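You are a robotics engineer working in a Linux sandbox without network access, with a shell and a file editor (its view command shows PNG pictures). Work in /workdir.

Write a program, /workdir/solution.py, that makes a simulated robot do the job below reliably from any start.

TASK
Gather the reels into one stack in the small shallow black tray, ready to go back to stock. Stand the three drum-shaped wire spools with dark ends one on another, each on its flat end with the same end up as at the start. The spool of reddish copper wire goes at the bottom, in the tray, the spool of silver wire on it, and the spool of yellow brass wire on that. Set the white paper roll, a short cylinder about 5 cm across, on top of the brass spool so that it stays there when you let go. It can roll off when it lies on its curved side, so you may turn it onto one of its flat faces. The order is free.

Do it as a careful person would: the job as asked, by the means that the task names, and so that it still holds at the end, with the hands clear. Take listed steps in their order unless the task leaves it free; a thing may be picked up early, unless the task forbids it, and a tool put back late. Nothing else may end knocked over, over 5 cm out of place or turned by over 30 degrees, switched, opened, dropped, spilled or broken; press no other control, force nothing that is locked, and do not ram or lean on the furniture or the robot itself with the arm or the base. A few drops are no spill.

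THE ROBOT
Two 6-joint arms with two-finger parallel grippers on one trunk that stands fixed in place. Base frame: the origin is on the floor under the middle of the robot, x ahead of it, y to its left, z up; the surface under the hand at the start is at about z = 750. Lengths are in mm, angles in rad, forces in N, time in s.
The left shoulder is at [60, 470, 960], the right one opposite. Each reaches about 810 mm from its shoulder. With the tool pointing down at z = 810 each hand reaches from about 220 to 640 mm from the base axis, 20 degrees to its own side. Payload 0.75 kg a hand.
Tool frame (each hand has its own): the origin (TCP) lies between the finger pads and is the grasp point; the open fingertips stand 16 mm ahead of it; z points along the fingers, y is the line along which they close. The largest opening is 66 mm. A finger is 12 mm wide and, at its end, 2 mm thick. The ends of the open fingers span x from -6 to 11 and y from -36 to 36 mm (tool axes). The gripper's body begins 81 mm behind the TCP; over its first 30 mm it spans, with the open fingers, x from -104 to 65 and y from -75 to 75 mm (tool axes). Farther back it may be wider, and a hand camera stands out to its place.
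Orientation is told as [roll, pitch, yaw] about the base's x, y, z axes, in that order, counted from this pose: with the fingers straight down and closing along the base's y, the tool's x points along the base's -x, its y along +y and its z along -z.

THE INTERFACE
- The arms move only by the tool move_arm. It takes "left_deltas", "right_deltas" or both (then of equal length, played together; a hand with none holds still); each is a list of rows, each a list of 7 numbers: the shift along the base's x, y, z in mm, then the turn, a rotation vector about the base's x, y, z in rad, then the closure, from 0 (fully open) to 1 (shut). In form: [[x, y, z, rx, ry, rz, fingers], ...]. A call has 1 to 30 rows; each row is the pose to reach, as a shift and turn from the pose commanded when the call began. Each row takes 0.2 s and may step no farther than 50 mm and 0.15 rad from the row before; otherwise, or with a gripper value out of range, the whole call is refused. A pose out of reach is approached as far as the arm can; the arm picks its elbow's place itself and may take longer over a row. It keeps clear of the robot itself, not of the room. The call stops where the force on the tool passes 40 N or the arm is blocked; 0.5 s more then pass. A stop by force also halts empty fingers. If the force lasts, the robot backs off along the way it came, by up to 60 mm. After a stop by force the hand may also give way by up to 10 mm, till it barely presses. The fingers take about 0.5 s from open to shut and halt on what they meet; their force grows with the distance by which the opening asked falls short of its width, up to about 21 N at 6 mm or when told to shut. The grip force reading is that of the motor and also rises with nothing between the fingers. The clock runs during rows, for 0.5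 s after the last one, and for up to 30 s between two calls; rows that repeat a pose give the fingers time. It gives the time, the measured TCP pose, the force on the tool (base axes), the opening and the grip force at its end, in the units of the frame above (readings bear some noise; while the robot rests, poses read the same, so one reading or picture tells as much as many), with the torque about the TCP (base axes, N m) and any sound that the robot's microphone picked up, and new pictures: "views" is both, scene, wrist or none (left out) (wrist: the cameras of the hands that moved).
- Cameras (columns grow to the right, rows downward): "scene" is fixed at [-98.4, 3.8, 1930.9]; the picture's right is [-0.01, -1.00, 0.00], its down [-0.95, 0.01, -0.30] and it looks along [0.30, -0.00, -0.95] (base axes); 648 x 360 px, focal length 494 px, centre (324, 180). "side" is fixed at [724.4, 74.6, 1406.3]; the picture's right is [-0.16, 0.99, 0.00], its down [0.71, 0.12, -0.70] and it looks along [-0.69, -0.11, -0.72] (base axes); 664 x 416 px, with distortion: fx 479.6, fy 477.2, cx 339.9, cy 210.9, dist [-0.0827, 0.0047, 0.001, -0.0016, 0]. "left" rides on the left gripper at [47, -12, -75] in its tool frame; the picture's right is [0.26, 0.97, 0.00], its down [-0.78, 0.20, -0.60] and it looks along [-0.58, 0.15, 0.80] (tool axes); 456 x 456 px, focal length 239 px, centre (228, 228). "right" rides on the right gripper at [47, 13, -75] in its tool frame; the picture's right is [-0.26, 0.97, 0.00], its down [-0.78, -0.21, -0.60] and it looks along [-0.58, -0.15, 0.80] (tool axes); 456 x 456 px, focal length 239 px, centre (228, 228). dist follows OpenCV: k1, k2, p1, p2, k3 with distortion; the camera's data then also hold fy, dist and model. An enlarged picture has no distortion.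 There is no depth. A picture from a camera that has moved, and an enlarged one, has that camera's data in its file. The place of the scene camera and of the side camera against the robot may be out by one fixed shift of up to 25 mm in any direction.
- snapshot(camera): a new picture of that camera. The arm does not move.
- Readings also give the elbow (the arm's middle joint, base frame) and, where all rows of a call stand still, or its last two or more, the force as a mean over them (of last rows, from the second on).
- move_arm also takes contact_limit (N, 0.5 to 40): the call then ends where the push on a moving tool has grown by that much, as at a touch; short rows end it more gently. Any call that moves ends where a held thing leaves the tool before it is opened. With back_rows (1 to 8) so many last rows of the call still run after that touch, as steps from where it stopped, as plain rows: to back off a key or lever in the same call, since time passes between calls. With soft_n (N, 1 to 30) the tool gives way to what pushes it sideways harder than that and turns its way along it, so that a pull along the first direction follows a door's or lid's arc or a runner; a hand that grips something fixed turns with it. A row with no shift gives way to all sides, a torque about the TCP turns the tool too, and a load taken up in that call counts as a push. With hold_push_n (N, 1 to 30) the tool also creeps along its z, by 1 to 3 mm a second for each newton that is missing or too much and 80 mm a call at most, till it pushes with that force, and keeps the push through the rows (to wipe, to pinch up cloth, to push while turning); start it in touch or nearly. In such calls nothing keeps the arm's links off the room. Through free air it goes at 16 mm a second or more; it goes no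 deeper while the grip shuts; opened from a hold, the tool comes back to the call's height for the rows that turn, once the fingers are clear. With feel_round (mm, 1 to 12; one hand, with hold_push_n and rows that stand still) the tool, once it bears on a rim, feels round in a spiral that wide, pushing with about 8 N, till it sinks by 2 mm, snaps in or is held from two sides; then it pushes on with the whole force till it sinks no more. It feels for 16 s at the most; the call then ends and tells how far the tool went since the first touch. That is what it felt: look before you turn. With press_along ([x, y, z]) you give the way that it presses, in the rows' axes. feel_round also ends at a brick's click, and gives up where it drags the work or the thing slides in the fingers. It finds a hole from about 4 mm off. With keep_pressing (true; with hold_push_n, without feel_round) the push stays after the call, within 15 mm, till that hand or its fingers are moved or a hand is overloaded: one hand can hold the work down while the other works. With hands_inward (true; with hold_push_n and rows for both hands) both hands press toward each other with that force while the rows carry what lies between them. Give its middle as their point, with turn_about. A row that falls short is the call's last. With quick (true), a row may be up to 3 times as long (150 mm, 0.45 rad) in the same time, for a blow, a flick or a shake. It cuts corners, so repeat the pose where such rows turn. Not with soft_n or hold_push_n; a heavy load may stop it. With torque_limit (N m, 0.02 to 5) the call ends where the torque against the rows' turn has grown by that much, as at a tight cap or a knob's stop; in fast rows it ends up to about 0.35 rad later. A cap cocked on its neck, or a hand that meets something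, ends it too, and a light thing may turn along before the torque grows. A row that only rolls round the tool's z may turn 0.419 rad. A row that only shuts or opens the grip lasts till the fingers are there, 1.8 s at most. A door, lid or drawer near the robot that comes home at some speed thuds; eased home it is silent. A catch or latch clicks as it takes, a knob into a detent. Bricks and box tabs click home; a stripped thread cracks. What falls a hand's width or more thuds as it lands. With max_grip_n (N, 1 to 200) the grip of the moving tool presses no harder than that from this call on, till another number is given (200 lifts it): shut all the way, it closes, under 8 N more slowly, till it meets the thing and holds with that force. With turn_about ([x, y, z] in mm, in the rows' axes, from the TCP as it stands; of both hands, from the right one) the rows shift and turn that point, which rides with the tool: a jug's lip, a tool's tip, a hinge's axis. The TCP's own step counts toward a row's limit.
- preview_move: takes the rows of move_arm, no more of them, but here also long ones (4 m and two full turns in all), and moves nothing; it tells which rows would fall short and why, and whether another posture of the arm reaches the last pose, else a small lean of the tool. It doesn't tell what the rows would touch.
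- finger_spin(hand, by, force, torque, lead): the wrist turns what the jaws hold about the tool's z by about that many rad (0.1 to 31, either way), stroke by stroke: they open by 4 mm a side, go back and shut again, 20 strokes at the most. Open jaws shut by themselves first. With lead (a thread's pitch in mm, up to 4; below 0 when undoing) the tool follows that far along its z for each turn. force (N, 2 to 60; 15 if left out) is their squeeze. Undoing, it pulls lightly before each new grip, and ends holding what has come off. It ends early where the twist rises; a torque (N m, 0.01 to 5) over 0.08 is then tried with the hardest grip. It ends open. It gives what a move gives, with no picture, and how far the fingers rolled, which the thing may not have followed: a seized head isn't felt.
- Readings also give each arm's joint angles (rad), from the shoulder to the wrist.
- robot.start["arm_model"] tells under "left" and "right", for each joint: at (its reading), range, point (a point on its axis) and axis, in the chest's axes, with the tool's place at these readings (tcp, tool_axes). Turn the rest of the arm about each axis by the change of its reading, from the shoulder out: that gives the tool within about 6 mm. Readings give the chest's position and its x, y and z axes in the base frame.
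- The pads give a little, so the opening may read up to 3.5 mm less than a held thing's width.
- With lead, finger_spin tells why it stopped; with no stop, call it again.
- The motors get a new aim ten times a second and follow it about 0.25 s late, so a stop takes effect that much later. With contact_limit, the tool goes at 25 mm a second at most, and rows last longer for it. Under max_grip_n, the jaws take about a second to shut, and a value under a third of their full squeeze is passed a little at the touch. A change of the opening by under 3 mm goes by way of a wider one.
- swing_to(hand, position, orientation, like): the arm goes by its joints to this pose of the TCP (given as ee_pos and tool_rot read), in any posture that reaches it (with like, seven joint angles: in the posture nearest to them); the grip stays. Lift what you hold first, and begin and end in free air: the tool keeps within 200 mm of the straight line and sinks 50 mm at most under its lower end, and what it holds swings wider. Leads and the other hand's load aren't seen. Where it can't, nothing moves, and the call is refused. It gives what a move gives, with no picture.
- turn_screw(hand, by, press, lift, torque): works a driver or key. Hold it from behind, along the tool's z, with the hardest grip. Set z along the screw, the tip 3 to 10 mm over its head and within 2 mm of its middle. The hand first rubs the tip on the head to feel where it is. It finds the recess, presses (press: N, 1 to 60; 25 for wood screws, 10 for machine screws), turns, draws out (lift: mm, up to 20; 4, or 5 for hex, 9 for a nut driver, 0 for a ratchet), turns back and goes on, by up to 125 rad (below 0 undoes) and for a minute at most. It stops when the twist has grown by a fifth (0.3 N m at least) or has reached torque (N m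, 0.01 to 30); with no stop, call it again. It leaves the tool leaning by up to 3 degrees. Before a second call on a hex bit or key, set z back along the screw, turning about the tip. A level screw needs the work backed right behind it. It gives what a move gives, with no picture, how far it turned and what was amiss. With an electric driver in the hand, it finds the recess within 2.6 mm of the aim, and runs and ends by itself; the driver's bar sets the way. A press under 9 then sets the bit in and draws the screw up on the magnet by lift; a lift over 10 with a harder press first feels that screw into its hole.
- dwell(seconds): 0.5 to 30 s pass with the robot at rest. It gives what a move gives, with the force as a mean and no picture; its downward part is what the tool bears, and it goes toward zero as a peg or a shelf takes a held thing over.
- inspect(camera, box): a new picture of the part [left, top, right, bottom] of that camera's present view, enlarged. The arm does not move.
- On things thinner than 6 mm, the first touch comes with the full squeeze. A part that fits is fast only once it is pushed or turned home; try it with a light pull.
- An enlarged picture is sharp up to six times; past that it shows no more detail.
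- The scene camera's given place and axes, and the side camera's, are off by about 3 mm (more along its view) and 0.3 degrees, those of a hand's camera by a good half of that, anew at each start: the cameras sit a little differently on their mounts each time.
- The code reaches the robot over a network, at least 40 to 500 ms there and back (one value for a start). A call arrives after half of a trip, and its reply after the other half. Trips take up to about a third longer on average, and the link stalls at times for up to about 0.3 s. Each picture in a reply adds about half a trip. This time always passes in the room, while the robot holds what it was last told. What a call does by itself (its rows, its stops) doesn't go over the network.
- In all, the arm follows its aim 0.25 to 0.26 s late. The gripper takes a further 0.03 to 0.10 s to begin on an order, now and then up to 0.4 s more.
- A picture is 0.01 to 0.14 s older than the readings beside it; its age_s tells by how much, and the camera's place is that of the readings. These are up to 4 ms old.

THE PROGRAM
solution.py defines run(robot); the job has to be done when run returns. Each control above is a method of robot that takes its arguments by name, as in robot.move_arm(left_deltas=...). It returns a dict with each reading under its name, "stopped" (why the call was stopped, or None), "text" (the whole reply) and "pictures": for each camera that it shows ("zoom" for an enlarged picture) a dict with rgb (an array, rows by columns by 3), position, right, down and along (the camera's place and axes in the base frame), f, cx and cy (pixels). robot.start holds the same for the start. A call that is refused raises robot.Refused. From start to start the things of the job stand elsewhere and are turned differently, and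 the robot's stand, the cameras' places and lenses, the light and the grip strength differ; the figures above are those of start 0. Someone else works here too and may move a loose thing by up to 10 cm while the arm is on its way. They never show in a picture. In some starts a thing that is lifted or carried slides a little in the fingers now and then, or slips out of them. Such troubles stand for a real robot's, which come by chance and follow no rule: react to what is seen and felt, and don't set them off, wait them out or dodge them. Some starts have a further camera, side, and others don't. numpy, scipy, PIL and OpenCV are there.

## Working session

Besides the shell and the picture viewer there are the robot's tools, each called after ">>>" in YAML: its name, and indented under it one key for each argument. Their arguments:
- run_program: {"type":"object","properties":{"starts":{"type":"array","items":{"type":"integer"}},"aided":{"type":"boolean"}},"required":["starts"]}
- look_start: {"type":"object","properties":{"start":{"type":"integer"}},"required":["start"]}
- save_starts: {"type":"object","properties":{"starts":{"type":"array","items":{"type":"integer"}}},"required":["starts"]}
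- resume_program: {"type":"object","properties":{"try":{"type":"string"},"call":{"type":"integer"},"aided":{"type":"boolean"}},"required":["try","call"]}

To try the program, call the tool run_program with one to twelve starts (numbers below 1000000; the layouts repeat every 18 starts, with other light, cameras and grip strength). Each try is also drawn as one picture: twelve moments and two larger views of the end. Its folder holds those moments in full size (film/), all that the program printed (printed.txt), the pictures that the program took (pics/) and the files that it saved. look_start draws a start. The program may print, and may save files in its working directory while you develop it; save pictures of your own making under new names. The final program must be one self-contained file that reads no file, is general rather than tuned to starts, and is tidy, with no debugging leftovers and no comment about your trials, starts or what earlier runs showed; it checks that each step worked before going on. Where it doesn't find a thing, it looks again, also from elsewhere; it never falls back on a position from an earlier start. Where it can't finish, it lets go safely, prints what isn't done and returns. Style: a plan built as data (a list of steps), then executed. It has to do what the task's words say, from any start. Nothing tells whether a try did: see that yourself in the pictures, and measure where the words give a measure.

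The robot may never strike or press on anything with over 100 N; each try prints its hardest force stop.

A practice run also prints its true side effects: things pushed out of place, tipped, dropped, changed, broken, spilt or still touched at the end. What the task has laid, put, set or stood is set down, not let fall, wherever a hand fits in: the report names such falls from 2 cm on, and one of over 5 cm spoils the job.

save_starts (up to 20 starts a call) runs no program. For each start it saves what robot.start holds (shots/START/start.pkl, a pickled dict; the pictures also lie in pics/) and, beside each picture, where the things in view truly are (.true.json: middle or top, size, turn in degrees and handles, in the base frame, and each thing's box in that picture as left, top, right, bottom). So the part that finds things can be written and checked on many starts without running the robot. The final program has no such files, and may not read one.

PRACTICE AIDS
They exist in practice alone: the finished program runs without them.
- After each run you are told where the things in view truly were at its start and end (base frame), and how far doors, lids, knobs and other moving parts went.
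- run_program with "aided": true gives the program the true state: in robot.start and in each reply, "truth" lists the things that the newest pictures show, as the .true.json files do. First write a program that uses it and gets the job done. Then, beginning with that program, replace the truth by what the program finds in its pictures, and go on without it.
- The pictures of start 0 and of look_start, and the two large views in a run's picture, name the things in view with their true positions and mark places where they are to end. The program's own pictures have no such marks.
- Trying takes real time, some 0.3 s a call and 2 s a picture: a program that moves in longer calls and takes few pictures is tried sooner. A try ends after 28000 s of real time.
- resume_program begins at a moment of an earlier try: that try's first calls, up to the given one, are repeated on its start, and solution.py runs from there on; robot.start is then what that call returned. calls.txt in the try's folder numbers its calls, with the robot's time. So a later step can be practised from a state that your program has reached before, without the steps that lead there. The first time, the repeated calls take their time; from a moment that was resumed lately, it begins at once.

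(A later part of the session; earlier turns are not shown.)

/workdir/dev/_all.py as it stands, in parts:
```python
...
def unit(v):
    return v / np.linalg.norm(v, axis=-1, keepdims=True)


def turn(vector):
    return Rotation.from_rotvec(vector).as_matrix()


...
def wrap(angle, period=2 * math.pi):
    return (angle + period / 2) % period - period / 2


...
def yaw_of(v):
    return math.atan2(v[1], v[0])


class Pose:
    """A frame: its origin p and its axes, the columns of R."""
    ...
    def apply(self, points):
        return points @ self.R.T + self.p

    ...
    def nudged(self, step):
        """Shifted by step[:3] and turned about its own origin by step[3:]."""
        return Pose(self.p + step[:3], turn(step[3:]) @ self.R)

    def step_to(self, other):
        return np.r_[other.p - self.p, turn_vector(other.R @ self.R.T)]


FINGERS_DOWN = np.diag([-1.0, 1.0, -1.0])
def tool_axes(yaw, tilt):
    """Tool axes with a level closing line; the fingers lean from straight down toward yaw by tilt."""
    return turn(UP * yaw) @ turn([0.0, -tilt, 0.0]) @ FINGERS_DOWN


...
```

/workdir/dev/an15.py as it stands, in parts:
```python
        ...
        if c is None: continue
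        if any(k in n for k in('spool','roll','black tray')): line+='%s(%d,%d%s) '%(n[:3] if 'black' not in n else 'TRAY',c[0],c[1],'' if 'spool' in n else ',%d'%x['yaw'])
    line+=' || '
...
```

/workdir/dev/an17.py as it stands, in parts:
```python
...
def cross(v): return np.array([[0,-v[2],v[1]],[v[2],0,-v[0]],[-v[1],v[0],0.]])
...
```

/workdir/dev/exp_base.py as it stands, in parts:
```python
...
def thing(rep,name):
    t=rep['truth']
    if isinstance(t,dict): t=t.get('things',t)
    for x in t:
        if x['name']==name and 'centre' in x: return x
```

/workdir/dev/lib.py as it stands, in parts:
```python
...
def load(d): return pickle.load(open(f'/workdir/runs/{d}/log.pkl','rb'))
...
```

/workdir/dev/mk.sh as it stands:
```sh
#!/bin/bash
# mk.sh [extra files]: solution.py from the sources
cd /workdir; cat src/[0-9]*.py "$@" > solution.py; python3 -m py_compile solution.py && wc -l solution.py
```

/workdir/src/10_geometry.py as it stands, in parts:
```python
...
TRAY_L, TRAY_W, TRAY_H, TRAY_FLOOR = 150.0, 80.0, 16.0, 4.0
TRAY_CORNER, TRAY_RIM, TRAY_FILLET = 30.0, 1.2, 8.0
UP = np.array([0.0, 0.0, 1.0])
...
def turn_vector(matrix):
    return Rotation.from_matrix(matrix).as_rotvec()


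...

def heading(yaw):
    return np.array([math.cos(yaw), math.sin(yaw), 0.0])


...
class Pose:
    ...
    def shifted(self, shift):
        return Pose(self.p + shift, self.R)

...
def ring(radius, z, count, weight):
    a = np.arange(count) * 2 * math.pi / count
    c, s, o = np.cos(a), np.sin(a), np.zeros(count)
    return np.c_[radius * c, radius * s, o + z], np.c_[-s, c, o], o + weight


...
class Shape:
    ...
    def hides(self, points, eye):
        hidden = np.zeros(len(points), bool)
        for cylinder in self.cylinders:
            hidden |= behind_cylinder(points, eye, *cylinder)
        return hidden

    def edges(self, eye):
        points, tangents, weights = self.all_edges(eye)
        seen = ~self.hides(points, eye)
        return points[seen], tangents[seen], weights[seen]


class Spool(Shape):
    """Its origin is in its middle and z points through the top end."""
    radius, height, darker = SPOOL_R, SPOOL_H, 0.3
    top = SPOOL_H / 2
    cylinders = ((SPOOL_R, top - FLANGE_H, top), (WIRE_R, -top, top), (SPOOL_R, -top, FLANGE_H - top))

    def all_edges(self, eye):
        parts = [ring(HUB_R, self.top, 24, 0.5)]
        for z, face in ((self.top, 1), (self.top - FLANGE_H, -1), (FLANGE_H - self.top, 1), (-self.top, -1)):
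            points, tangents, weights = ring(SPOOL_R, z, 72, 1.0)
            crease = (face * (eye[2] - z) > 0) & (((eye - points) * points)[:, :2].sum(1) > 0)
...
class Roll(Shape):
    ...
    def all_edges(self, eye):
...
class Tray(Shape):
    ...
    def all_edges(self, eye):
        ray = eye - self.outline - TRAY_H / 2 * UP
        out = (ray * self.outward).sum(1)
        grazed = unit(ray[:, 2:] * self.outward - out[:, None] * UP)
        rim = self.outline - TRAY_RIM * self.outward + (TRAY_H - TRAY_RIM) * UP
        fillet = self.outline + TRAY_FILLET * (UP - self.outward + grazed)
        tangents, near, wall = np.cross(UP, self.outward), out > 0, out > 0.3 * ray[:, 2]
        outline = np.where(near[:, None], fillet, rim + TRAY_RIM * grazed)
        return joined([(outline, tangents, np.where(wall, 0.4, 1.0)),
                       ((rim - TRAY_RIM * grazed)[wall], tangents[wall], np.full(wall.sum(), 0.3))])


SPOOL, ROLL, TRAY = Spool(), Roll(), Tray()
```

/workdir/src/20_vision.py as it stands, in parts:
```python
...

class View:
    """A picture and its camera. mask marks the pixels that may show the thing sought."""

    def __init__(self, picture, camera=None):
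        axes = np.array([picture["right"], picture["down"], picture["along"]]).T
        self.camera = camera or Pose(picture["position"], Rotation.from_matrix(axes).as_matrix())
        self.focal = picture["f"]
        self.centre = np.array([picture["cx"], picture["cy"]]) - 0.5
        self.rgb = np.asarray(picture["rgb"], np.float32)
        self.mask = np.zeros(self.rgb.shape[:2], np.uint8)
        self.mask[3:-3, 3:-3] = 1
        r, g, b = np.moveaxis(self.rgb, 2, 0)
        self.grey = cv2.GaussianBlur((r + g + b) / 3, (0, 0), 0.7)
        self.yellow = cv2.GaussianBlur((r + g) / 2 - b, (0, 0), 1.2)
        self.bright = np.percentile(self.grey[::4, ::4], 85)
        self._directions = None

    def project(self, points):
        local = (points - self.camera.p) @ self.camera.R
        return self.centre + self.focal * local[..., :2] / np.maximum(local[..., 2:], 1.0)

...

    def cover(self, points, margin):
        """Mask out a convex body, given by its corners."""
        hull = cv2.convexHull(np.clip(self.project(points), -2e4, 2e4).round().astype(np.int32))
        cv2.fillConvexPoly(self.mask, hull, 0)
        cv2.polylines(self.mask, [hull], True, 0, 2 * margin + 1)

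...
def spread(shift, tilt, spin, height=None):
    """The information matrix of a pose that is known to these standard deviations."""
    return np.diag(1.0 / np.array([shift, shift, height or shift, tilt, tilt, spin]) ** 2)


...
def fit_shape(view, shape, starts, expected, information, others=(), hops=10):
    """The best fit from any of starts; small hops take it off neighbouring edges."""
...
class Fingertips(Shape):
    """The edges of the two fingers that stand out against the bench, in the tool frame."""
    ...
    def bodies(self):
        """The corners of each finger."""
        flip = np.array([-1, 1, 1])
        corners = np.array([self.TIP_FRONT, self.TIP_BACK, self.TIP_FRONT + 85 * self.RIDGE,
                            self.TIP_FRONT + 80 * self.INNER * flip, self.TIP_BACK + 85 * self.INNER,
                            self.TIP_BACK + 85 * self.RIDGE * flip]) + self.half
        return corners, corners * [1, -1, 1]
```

```bash
cd /workdir; cat > src/30_arm.py <<'E'


# -------------------------------------------------------------------- arms

LEVER = np.array([1, 1, 1, 200, 200, 200.0])                # weighs turns against shifts
FRICTION = np.array([2.0, 19.0, 6.5, 1.0, 2.2, 2.0]) / 1000   # how far each sliding joint trails its aim
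WRIST = 200.0                                               # from the wrist's centre to the TCP


def damped_solve(jacobian, step, damping):
    weighted = jacobian.T * LEVER ** 2
    return np.linalg.solve(weighted @ jacobian + damping ** 2 * np.eye(6), weighted @ step)


def error_effect(jacobian):
    """How an arm's errors, six joint offsets and a shift, move its tool."""
    return np.c_[jacobian, np.eye(6, 3)]


def camera_of(picture):
    axes = np.array([picture["right"], picture["down"], picture["along"]]).T
    return Pose(picture["position"], Rotation.from_matrix(axes).as_matrix())


class Chain:
    """The kinematics of one arm, in the base frame."""

    def __init__(self, start, side):
        model = start["arm_model"][side]
        chest = Pose(start["chest position"], np.array(start["chest axes"]).T)
        self.used = [i for i, axis in enumerate(model["axis"]) if np.linalg.norm(axis) > 0.5]
        self.at = np.array(model["at"])[self.used]
        self.limits = np.array(model["range"])[self.used]
        self.points = chest.apply(np.array(model["point"])[self.used])
        self.axes = unit(np.array(model["axis"])[self.used] @ chest.R.T)
        self.tool = chest * Pose(model["tcp"], Rotation.from_matrix(np.array(model["tool_axes"]).T).as_matrix())
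        self.shoulder = self.points[1]

    def forward(self, q):
        """The tool's pose and the Jacobian."""
        link, axes, points = Pose(), [], []
        for axis, point, spin in zip(self.axes, self.points, turn(self.axes * (q - self.at)[:, None])):
            axes.append(link.R @ axis)
            points.append(link.apply(point))
            link = link * Pose(point - spin @ point, spin)
        tool = link * self.tool
        return tool, np.c_[np.cross(axes, tool.p - np.array(points)), axes].T

    def inverse(self, goal, q, rounds=30):
        """Joint angles near q for the goal, and how far they miss it."""
        for _ in range(rounds):
            tool, jacobian = self.forward(q)
            step = tool.step_to(goal)
            miss = np.linalg.norm(step * LEVER)
            if miss < 0.02:
                break
            change = damped_solve(jacobian, step, 2.0 + 0.3 * miss)
            q = q + change * min(1.0, 0.4 / np.abs(change).max())
        return q, miss

    def bearing(self, point):
        return yaw_of(point - self.shoulder)

    def twist(self, pose):
        """How far the tool's heading is turned from the way that the arm points."""
        return wrap(yaw_of(pose.R[:, 1]) - math.pi / 2 - self.bearing(pose.p))

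    def posture(self, pose):
        """Joint angles for the pose with the wrist bent down, and how far they miss it."""
        q = self.at.copy()
        q[0] += self.axes[0, 2] * wrap(self.bearing(pose.p - WRIST * pose.R[:, 2]) - self.bearing(self.points[4]))
        q[1:] = 0.4, 1.3, 0.0, 1.3, self.twist(pose) * np.sign(self.axes[5] @ -self.tool.R[:, 2])
        q, miss = self.inverse(pose, q)
        if q[4] < 0:
            q[3:] = q[3] + math.pi, -q[4], q[5] + math.pi
        return wrap(q), miss


class Arm:
    """Moves one hand along straight lines, leading each joint by the friction that holds it back."""

    def __init__(self, robot, side):
        self.robot, self.side = robot, side
        self.chain = Chain(robot.start, side)
        self.errors = np.zeros(9)
        self.sag = np.zeros(6)          # the middle of each joint's dead band
        self.closure = 0.0
        self.held, self.grip = None, Pose()     # what it holds, and where in the tool frame
        self.take(robot.start)
        self.aim, self.q_seen = self.read, self.q
        self.picture = robot.start["pictures"][side]
        self.mount = self.given_mount = self.read.inverse() * camera_of(self.picture)
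        self.mount_support = 0.0

    def take(self, reply):
        side = self.side
        axes = Rotation.from_euler("xyz", reply[side + "_tool_rot"]).as_matrix() @ FINGERS_DOWN
        self.q = np.array(reply[side + "_joint angles"])[self.chain.used]
        self.gap = reply[side + "_finger_gap"]
        self.take_pose(Pose(reply[side + "_ee_pos"], axes))

    def take_pose(self, read):
        self.read = read
        self.q = self.chain.inverse(read, self.q, 3)[0]
        self.jacobian = self.chain.forward(self.q)[1]

    @property
    def pose(self):
        """The best estimate of where the tool truly is."""
        return self.read.nudged(error_effect(self.jacobian) @ self.errors)

    def rows(self, aims):
        return {self.side + "_deltas": [[*map(float, self.aim.step_to(aim)), self.closure] for aim in aims]}

    def send(self, aims, **options):
        reply = self.robot.move_arm(**self.rows(aims), **options)
        self.take(reply)
        self.aim = self.read.nudged(self.jacobian @ self.sag) if reply["stopped"] else aims[-1]
        return reply["stopped"]

    def reaches(self, poses):
        return "fall short" not in self.robot.preview_move(**self.rows(poses))["text"]

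    def set_fingers(self, closure):
        self.closure = closure
        return self.send([self.aim] * 4)

    def move(self, *goals, pace=30.0, free=True):
        """Go straight through the goals, pace mm a row, and tell why it stopped, if it did.

        free says that nothing is expected in the way, so that the lag at the end is all friction and weight.
        """
        aims, q, jacobian = [self.aim], self.q, self.jacobian
        for start, goal in zip((self.pose,) + goals, goals):
            step, q_start = start.step_to(goal), q
            count = max(1, math.ceil(np.linalg.norm(step[:3]) / pace), math.ceil(np.linalg.norm(step[3:]) / 0.1))
            for k in range(1, count + 1):
                before = q
                for _ in range(2):
                    reading = start.nudged(step * k / count).nudged(-error_effect(jacobian) @ self.errors)
                    q = self.chain.inverse(reading, q, 4)[0]
                    jacobian = self.chain.forward(q)[1]
                way = np.clip((q - before) * count / 0.002, -1, 1)
                aims.append(reading.nudged(jacobian @ (self.sag + way * FRICTION)))
        aims = spaced(aims + aims[-1:] * 2)
        for part in np.array_split(np.arange(len(aims)), math.ceil(len(aims) / 30)):
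            stopped = self.send([aims[k] for k in part])
            if stopped:
                return stopped
        if free:
            lag = damped_solve(self.jacobian, self.read.step_to(self.aim), 15.0)
            slid = (self.q - q_start) * way > 0.002
            self.sag = lag - np.where(slid, way * FRICTION, np.clip(lag - self.sag, -FRICTION, FRICTION))
        return None

    def view(self, points=None):
        """A new picture from the hand's camera, enlarged round the points, with fingers and load masked out."""
        if points is None:
            picture = self.robot.snapshot(camera=self.side)["pictures"][self.side]
        else:
            box = View(self.picture, self.pose * self.mount).box(points)
            picture = self.robot.inspect(camera=self.side, box=box)["pictures"]["zoom"]
        self.take_pose(camera_of(picture) * self.given_mount.inverse())
        view = View(picture, self.pose * self.mount)
        for finger in Fingertips(self.gap).bodies():
            view.cover(self.pose.apply(finger), 0.014)
        return view

    def calibrate(self):
        """Find the camera's true place on the hand from where it sees the fingertips."""
        picture = self.robot.snapshot(camera=self.side)["pictures"][self.side]
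        starts = [Pose([x, y, 0]) for x in (-2, 2) for y in (-2, 2)]
        fit = fit_shape(View(picture, self.given_mount), Fingertips(self.gap), starts, Pose(),
                        spread(2.0, 0.003, 0.003), hops=3)
        if fit.support > max(self.mount_support, 0.5):
            self.mount, self.mount_support = fit.pose.inverse() * self.given_mount, fit.support


def spaced(aims):
    """The aims after the first, with more put in where a step would be too long for one row."""
    rows = []
    for before, after in zip(aims, aims[1:]):
        step = before.step_to(after)
        count = math.ceil(max(np.linalg.norm(step[:3]) / 48, np.linalg.norm(step[3:]) / 0.14, 1))
        rows += [before.nudged(step * k / count) for k in range(1, count + 1)]
    return rows
E
python3 - <<'E'
import re
p='/workdir/src/20_vision.py'; s=open(p).read()
s=s.replace('''        axes = np.array([picture["right"], picture["down"], picture["along"]]).T
        self.camera = camera or Pose(picture["position"], Rotation.from_matrix(axes).as_matrix())
''','''        self.camera = camera or camera_of(picture)
''')
s=s.replace('''class View:
''','''def camera_of(picture):
    axes = np.array([picture["right"], picture["down"], picture["along"]]).T
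    return Pose(picture["position"], Rotation.from_matrix(axes).as_matrix())


class View:
''')
s=s.replace('''    def cover(self, points, margin):
        """Mask out a convex body, given by its corners."""
''','''    def box(self, points):
        """The part of the picture, shaped like the whole, that shows as much of the points as it can."""
        size, pixels = np.array(self.mask.shape[::-1], float), self.project(points)
        low, high = np.clip(pixels.min(0), 0, size), np.clip(pixels.max(0), 0, size)
        span = size * np.clip(((high - low) / size).max(), 0.2, 1.0)
        corner = np.clip((low + high - span) / 2, 0, size - span)
        return [int(value) for value in np.r_[corner, corner + span]]

    def cover(self, points, margin):
        """Mask out a convex body, given by its corners, and an angle of margin round it."""
''')
s=s.replace("cv2.polylines(self.mask, [hull], True, 0, 2 * margin + 1)","cv2.polylines(self.mask, [hull], True, 0, 2 * round(margin * self.focal) + 1)")
open(p,'w').write(s)
p='/workdir/src/30_arm.py'; s=open(p).read()
s=s.replace('''def camera_of(picture):
    axes = np.array([picture["right"], picture["down"], picture["along"]]).T
    return Pose(picture["position"], Rotation.from_matrix(axes).as_matrix())


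''','')
open(p,'w').write(s)
E
cat > dev/an19.py <<'E'
from lib import *
np.set_printoptions(precision=2)
class R: pass
rb=R(); rb.start=pickle.load(open('/workdir/shots/0/start.pkl','rb'))
for side in('left','right'):
  a=Arm(rb,side); c=a.chain
  print(a.q,c.posture(a.read),c.twist(a.read),c.limits.T)
  t=time.time()
  for tw in(-2.8,-1.5,-.5,0,.5,1.5,2.8):
    for tilt in(-.4,.3,1.2):
      p=np.array([400,0,800.]); P=Pose(p,tool_axes(c.bearing(p)+tw,tilt)); q,m=c.posture(P); print(side,tw,tilt,q,'%.2f'%m,'%.0f'%np.linalg.norm(P.p-WRIST*P.R[:,2]-c.shoulder))
  print((time.time()-t)/21)
E
cd dev; python3 an19.py | head -48
```

```text
[ 1.04  0.17  1.31 -0.    1.67  1.04] (array([ 1.04,  0.17,  1.31, -0.  ,  1.67,  1.04]), np.float64(0.0006438150140819545)) 1.041062564322603 [[-3.05 -1.82  0.03 -3.05 -1.83 -3.05]
 [ 3.05  1.22  3.11  3.05  2.2   3.05]]
left -2.8 -0.4 [ 1.    0.76  1.35 -0.24  0.68 -2.59] 0.00 508
left -2.8 0.3 [ 0.91  1.48 -0.12  0.1   2.03 -2.8 ] 27.50 637
left -2.8 1.2 [ 0.83  1.46  0.12  0.44  2.35 -2.65] 139.40 763
left -1.5 -0.4 [ 1.08  1.12  0.64 -0.39  1.48 -1.31] 0.00 591
left -1.5 0.3 [ 0.84  1.03  0.79  0.31  1.35 -1.67] 0.00 580
left -1.5 1.2 [ 0.63  1.42  0.39  1.15  1.7  -1.89] 0.00 603
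left -0.5 -0.4 [ 1.    1.49 -0.13 -0.19  2.07 -0.51] 36.99 650
left -0.5 0.3 [ 0.89  0.82  1.21  0.2   0.87 -0.67] 0.00 530
left -0.5 1.2 [ 0.73  0.82  1.74  2.14  0.8  -2.61] 0.00 435
left 0 -0.4 [ 0.94  1.5  -0.14  0.    2.1  -0.  ] 42.41 658
left 0 0.3 [ 0.94  0.79  1.26  0.    0.79 -0.  ] 0.02 522
left 0 1.2 [0.94 0.76 1.88 3.14 0.7  3.14] 0.00 403
left 0.5 -0.4 [ 0.89  1.49 -0.13  0.19  2.07  0.51] 36.96 650
left 0.5 0.3 [ 1.    0.82  1.21 -0.2   0.87  0.66] 0.00 530
left 0.5 1.2 [ 1.16  0.82  1.74 -2.14  0.8   2.61] 0.00 435
left 1.5 -0.4 [0.81 1.11 0.64 0.39 1.48 1.31] 0.00 591
left 1.5 0.3 [ 1.05  1.03  0.79 -0.31  1.35  1.67] 0.00 580
left 1.5 1.2 [ 1.26  1.42  0.4  -1.15  1.7   1.89] 0.00 603
left 2.8 -0.4 [0.89 0.76 1.35 0.24 0.68 2.59] 0.00 508
left 2.8 0.3 [ 0.98  1.48 -0.12 -0.1   2.03  2.8 ] 27.47 637
left 2.8 1.2 [ 1.06  1.46  0.12 -0.44  2.35  2.65] 139.37 763
0.0025847412291027253
[ 0.9   0.26  1.46 -0.    1.43  0.9 ] (array([ 0.9 ,  0.26,  1.46, -0.  ,  1.43,  0.9 ]), np.float64(0.0015694768715170744)) -0.8966639578316555 [[-3.05 -1.82  0.03 -3.05 -1.83 -3.05]
 [ 3.05  1.22  3.11  3.05  2.2   3.05]]
right -2.8 -0.4 [0.89 0.76 1.35 0.24 0.68 2.59] 0.00 508
right -2.8 0.3 [ 0.98  1.48 -0.12 -0.1   2.03  2.8 ] 27.46 637
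right -2.8 1.2 [ 1.06  1.46  0.12 -0.44  2.35  2.65] 139.41 763
right -1.5 -0.4 [0.81 1.12 0.64 0.39 1.48 1.31] 0.00 591
right -1.5 0.3 [ 1.05  1.03  0.79 -0.31  1.35  1.67] 0.00 580
right -1.5 1.2 [ 1.26  1.42  0.4  -1.15  1.7   1.89] 0.00 603
right -0.5 -0.4 [ 0.89  1.49 -0.13  0.19  2.07  0.51] 37.01 650
right -0.5 0.3 [ 1.    0.82  1.21 -0.2   0.87  0.66] 0.00 530
right -0.5 1.2 [ 1.16  0.82  1.74 -2.14  0.8   2.61] 0.00 435
right 0 -0.4 [ 0.94  1.5  -0.14  0.    2.1  -0.  ] 42.43 658
right 0 0.3 [ 0.94  0.79  1.26  0.    0.79 -0.  ] 0.02 522
right 0 1.2 [0.94 0.76 1.88 3.14 0.7  3.14] 0.00 403
right 0.5 -0.4 [ 1.    1.49 -0.13 -0.19  2.07 -0.51] 37.00 650
right 0.5 0.3 [ 0.89  0.82  1.21  0.2   0.87 -0.67] 0.00 530
right 0.5 1.2 [ 0.73  0.82  1.74  2.14  0.8  -2.61] 0.00 435
right 1.5 -0.4 [ 1.08  1.12  0.64 -0.39  1.48 -1.31] 0.00 591
right 1.5 0.3 [ 0.84  1.03  0.79  0.31  1.35 -1.67] 0.00 580
right 1.5 1.2 [ 0.63  1.42  0.4   1.15  1.7  -1.89] 0.00 603
right 2.8 -0.4 [ 1.    0.76  1.35 -0.24  0.68 -2.59] 0.00 508
right 2.8 0.3 [ 0.91  1.48 -0.12  0.1   2.03 -2.8 ] 27.46 637
right 2.8 1.2 [ 0.83  1.46  0.12  0.44  2.35 -2.65] 139.39 763
0.0026912462143670944
```

```bash
cd /workdir; python3 - <<'E'
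p='/workdir/src/10_geometry.py'; s=open(p).read()
s=s.replace('''    def edges(self, eye):
        points, tangents, weights = self.all_edges(eye)
        seen = ~self.hides(points, eye)
        return points[seen], tangents[seen], weights[seen]
''','''    def edges(self, eye):
        points, tangents, weights = self.all_edges(eye)
        seen = ~self.hides(points, eye)
        return points[seen], tangents[seen], weights[seen]

    def hull(self, spare=0.0):
        return np.vstack([ring(self.radius + spare, side * (self.height / 2 + spare), 24, 0)[0] for side in (-1, 1)])

    def footprint(self, pose):
        """Upright posts that cover it, as rows of x, y, radius and top."""
        axis = pose.R[:, 2]
        lean = np.linalg.norm(axis[:2])
        radius = math.hypot(self.radius, lean * self.height / 4)
        top = pose.p[2] + lean * self.radius + abs(axis[2]) * self.height / 2
        return [(*(pose.p + side * axis * self.height / 4)[:2], radius, top) for side in (-1, 1)]
''')
s=s.replace('''                       ((rim - TRAY_RIM * grazed)[wall], tangents[wall], np.full(wall.sum(), 0.3))])
''','''                       ((rim - TRAY_RIM * grazed)[wall], tangents[wall], np.full(wall.sum(), 0.3))])

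    def hull(self, spare=0.0):
        outline = (self.outline + spare * self.outward)[::3]
        return np.vstack([outline - spare * UP, outline + (TRAY_H + spare) * UP])

    def footprint(self, pose):
        return [(x, y, 2.0, z + TRAY_H) for x, y, z in pose.apply((self.outline - self.outward)[::2])]
''')
s=s.replace('''def heading(yaw):''','''def ramp(value, good, bad):
    """A cost that is 0 up to good and 1 at bad."""
    return max(0.0, (value - good) / (bad - good)) ** 2


def heading(yaw):''')
open(p,'w').write(s)
E
cat > src/40_bench.py <<'E'


# ------------------------------------------------------------------- bench

FAR = 1e5
ROBOT_BASE = [(182.0 - FAR, 0.0, FAR, 828.0), (60.0, 470.0, 100.0, 1000.0), (60.0, -470.0, 100.0, 1000.0)]
CLUTTER_TOP = 855.0     # what stands beyond the things of the job is taken to be this high
ARM_DOUBT = np.array([0.015, 0.012, 0.015, 0.035, 0.035, 0.07, 5.0, 5.0, 5.0])
FIT_FLOOR = np.array([0.25, 0.25, 0.4, 0.008, 0.008, 0.008])


@dataclass(eq=False)
class Thing:
    name: str
    shape: Shape
    pose: Pose = None       # None while it isn't known
    base: "Thing" = None    # what it stands on, if not on the bench


def hand_points(gap):
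    """Points on the outside of the fingers, the gripper's body and its camera, in the tool frame."""
    points = []
    for back in (0, 6, 12, 20, 30, 42, 56, 72, 90):
        for x in (-2 - 0.37 * back, 4, 9 + 0.27 * back):
            for y in (gap / 2 + 0.1 * back, min(gap / 2 + 2 + 0.54 * back, 75)):
                points += [(x, y, 17 - back), (x, -y, 17 - back)]
    points += [(x, y, z) for x in np.linspace(-104, 65, 7) for y in np.linspace(-75, 75, 6) for z in (-81, -111)]
    points += [(65, y, -60) for y in (-35, 0, 35)]
    return np.array(points + [(x, y, -WRIST) for x in (-60, 60) for y in (-60, 60)])


def clearance(points, posts):
    """The least distance from the points to upright posts, given as rows of x, y, radius and top."""
    posts = np.array(posts)
    beside = np.hypot(points[:, :1] - posts[:, 0], points[:, 1:2] - posts[:, 1]) - posts[:, 2]
    return np.maximum(beside, points[:, 2:] - posts[:, 3]).min()


class Bench:
    """A Kalman filter of where the things stand and of how far each arm is from its readings."""

    def __init__(self, arms, things):
        self.arms, self.things = arms, things
        ends = np.cumsum([9] * len(arms) + [6] * len(things))
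        self.slots = dict(zip(arms + things, map(slice, np.r_[0, ends], ends)))
        self.covariance = np.diag(np.r_[np.tile(ARM_DOUBT, len(arms)), np.ones(6 * len(things))] ** 2)

    def known(self, without=()):
        return [thing for thing in self.things if thing.pose is not None and thing not in without]

    def put(self, thing, pose, information):
        """Enter a thing anew."""
        slot = self.slots[thing]
        self.covariance[slot] = self.covariance[:, slot] = 0.0
        self.covariance[slot, slot] = np.linalg.inv(information)
        thing.pose = pose

    def loosen(self, arm):
        """Allow for the play and the bending that the arm's way since its last picture has brought."""
        way = np.linalg.norm(arm.q - arm.q_seen)
        joints = np.arange(6) + self.slots[arm].start
        self.covariance[joints, joints] += min(0.0005 + 0.02 * math.sqrt(way) / 3, 0.007) ** 2
        arm.q_seen = arm.q

    def relation(self, arm, thing):
        """How each unknown moves the thing in the eyes of the arm's camera."""
        lever = np.eye(6)
        lever[:3, 3:] = np.cross(np.eye(3), thing.pose.p - arm.pose.p).T
        relation = np.zeros((6, len(self.covariance)))
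        relation[:, self.slots[arm]] = -lever @ error_effect(arm.jacobian)
        relation[:, self.slots[thing]] = np.eye(6)
        return relation

    def doubt(self, arm, thing):
        relation = self.relation(arm, thing)
        return relation @ self.covariance @ relation.T

    def learn(self, arm, thing, fit):
        relation = self.relation(arm, thing)
        noise = np.linalg.inv(fit.information) * 4 + np.diag(FIT_FLOOR ** 2)
        gain = self.covariance @ relation.T @ np.linalg.inv(self.doubt(arm, thing) + noise)
        change = gain @ thing.pose.step_to(fit.pose)
        self.covariance -= gain @ relation @ self.covariance
        for other in self.arms:
            other.errors = other.errors + change[self.slots[other]]
        for other in self.known():
            other.pose = other.pose.nudged(change[self.slots[other]])

    def posts(self, without=()):
        """What a hand has to keep clear of."""
        return ROBOT_BASE + [post for thing in self.known(without) for post in thing.shape.footprint(thing.pose)]

    def clutter(self):
        """The part of the bench that lies beyond the things of the job."""
        edge = max([thing.pose.p[0] for thing in self.known()] + [380.0]) + 50
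        return [(edge + FAR, 0.0, FAR, CLUTTER_TOP)]
E
cat > src/50_plan.py <<'E'


# ---------------------------------------------------------------- planning

def strain(arm, pose):
    """How awkward a pose is for an arm: 0 if it is easy, infinite if it is out of reach."""
    stretch = np.linalg.norm(pose.p - WRIST * pose.R[:, 2] - arm.chain.shoulder)
    if stretch > 595:
        return math.inf
    q, miss = arm.chain.posture(pose)
    spare = min((q - arm.chain.limits[:, 0]).min(), (arm.chain.limits[:, 1] - q).min())
    if miss > 1 or spare < 0.1 or q[4] < 0.25:
        return math.inf
    return (2 * ramp(stretch, 535, 595) + 2 * ramp(q[4], 0.7, 0.25) + ramp(spare, 0.5, 0.1)
            + 0.05 * arm.chain.twist(pose) ** 2)


def crowding(bench, points, without=(), room=25.0):
    """How near the points come to other things: 0 if they have room, large if they would touch."""
    return (3 * ramp(clearance(points, bench.posts(without)), room, 3.0)
            + min(ramp(clearance(points, bench.clutter()), 5.0, -20.0), 3.0))


def vantages(bench, arms, point, height=130.0, without=()):
    """Arms and poses that give a free, slanting view of the point, the best first."""
    options = []
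    for arm in arms:
        for twist in np.linspace(-2.0, 2.0, 11):
            yaw = arm.chain.bearing(point) + twist
            pose = Pose(point - 130 * heading(yaw) + height * UP, tool_axes(yaw, 0.0))
            foot = point - 30 * heading(yaw) - 8 * UP
            sight = np.linspace(foot, (pose * arm.mount).p, 20)
            hidden = ramp(clearance(sight, bench.posts(without)), 25.0, 0.0)
            options.append((strain(arm, pose) + crowding(bench, pose.apply(hand_points(66))) + hidden, arm, pose))
    return [option[1:] for option in sorted(options, key=lambda option: option[0]) if option[0] < 20]


def route(bench, arm, goal, floor, margin=22.0):
    """Poses from the hand to the goal, level at the height floor and rising over what is in the way."""
    start, chain = arm.pose, arm.chain
    body = hand_points(arm.gap)
    if arm.held:
        body = np.vstack([body, arm.grip.apply(arm.held.shape.hull())])
    posts = bench.posts() + bench.clutter()
    spin = wrap(chain.bearing(goal.p) - chain.bearing(start.p)) + chain.twist(goal) - chain.twist(start)
    lean = turn_vector(turn(-spin * UP) @ goal.R @ start.R.T)
    length = np.linalg.norm((goal.p - start.p)[:2])
    count = math.ceil(max(length / 25, (abs(spin) + np.linalg.norm(lean)) / 0.1, 1))
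    # The hand spins while its fingers are at their steepest, which keeps the wrist away from being straight.
    share = (abs(spin) + 0.01) / (abs(spin) + np.linalg.norm(lean) + 0.02)
    poses = []
    for t in np.linspace(0, 1, count + 1):
        early = t if goal.R[2, 2] > start.R[2, 2] else 1 - t
        parts = np.clip([early / share, (early - share) / (1 - share)], 0, 1)
        spun, leant = parts if goal.R[2, 2] > start.R[2, 2] else 1 - parts
        place = start.p + t * (goal.p - start.p)
        pose = Pose([*place[:2], floor], turn(spun * spin * UP) @ turn(leant * lean) @ start.R)
        while clearance(pose.apply(body), posts) < margin and pose.p[2] < 1000:
            pose = pose.shifted(5 * UP)
        poses.append(pose)
    needs = np.array([pose.p[2] for pose in poses])
    needs[[0, -1]] = np.maximum(needs[[0, -1]], [start.p[2], goal.p[2]])
    apart = np.abs(np.subtract.outer(np.arange(count + 1), np.arange(count + 1)))
    heights = (needs - 20.0 * np.maximum(apart - 0.5, 0)).max(1)
    return [Pose([*pose.p[:2], z], pose.R) for pose, z in zip(poses, heights)] + [goal]
E
cat > dev/x_data.py <<'E'

def _truth(things,name):
    for x in things:
        if x['name']==name and 'centre' in x:
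            c=np.array(x['centre']); y=math.radians(x['yaw'])
            if 'spool' in name: return SPOOL,Pose(c)
            if 'tray' in name: return TRAY,Pose([c[0],c[1],750],turn(UP*y))
            return ROLL,Pose(c,turn(UP*y)@turn([0,math.pi/2,0]))
def run(robot):
    import pickle
    out=open('out.txt','w'); D={}
    arms=[Arm(robot,'left'),Arm(robot,'right')]
    names=['copper wire spool','silver wire spool','brass wire spool','tag roll','black tray']
    things=[Thing(n,SPOOL if 'spool' in n else ROLL if 'roll' in n else TRAY) for n in names]
    bench=Bench(arms,things)
    def park(a):
        sg=1 if a.side=='left' else -1
        return a.move(*route(bench,a,Pose([300,sg*400,1000],tool_axes(-sg*.5,0)),900))
    for a in arms: park(a)
    r=robot.snapshot(camera='scene'); T=r['truth']; D['truth']=T; D['scene']=r['pictures']['scene']
    for t in things:
        x=_truth(T,t.name) or _truth(robot.start['truth'],t.name)
        if x: bench.put(t,x[1],spread(10,.005,.1,.5))
    sv=View(D['scene']); D['tiles']=[]
    for y in(-200,200):
        pts=np.array([[x,y+dy,750.] for x in(170,620) for dy in(-260,260)])
        D['tiles'].append(robot.inspect(camera='scene',box=sv.box(pts))['pictures']['zoom'])
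    D['looks']=[]; last=None
    for t in sorted(bench.known(),key=lambda t:-t.pose.p[1]):
        a,pose=vantages(bench,arms,t.pose.p+(13*UP if t.shape is TRAY else 0),without=[t])[0]
        if last not in(None,a): park(last)
        last=a
        ok=a.reaches([pose])
        st=a.move(*route(bench,a,pose,880))
        print(t.name,a.side,ok,st,np.round(pose.p),'twist %.1f'%a.chain.twist(pose),np.round(pose.step_to(a.pose)[:3],1),file=out)
        if a.mount_support<.8: a.calibrate(); print('  mount',a.mount_support,np.round(a.mount.p-a.given_mount.p,2),file=out)
        v=a.view(t.pose.apply(t.shape.hull(25)))
        D['looks'].append((t.name,a.side,v.rgb.astype(np.uint8),v.mask,v.focal,v.centre,(v.camera.p,v.camera.R),(a.pose.p,a.pose.R),a.q))
    park(last)
    pickle.dump(D,open('data.pkl','wb')); out.close()
E
dev/mk.sh dev/x_data.py
```

```text
807 solution.py
```

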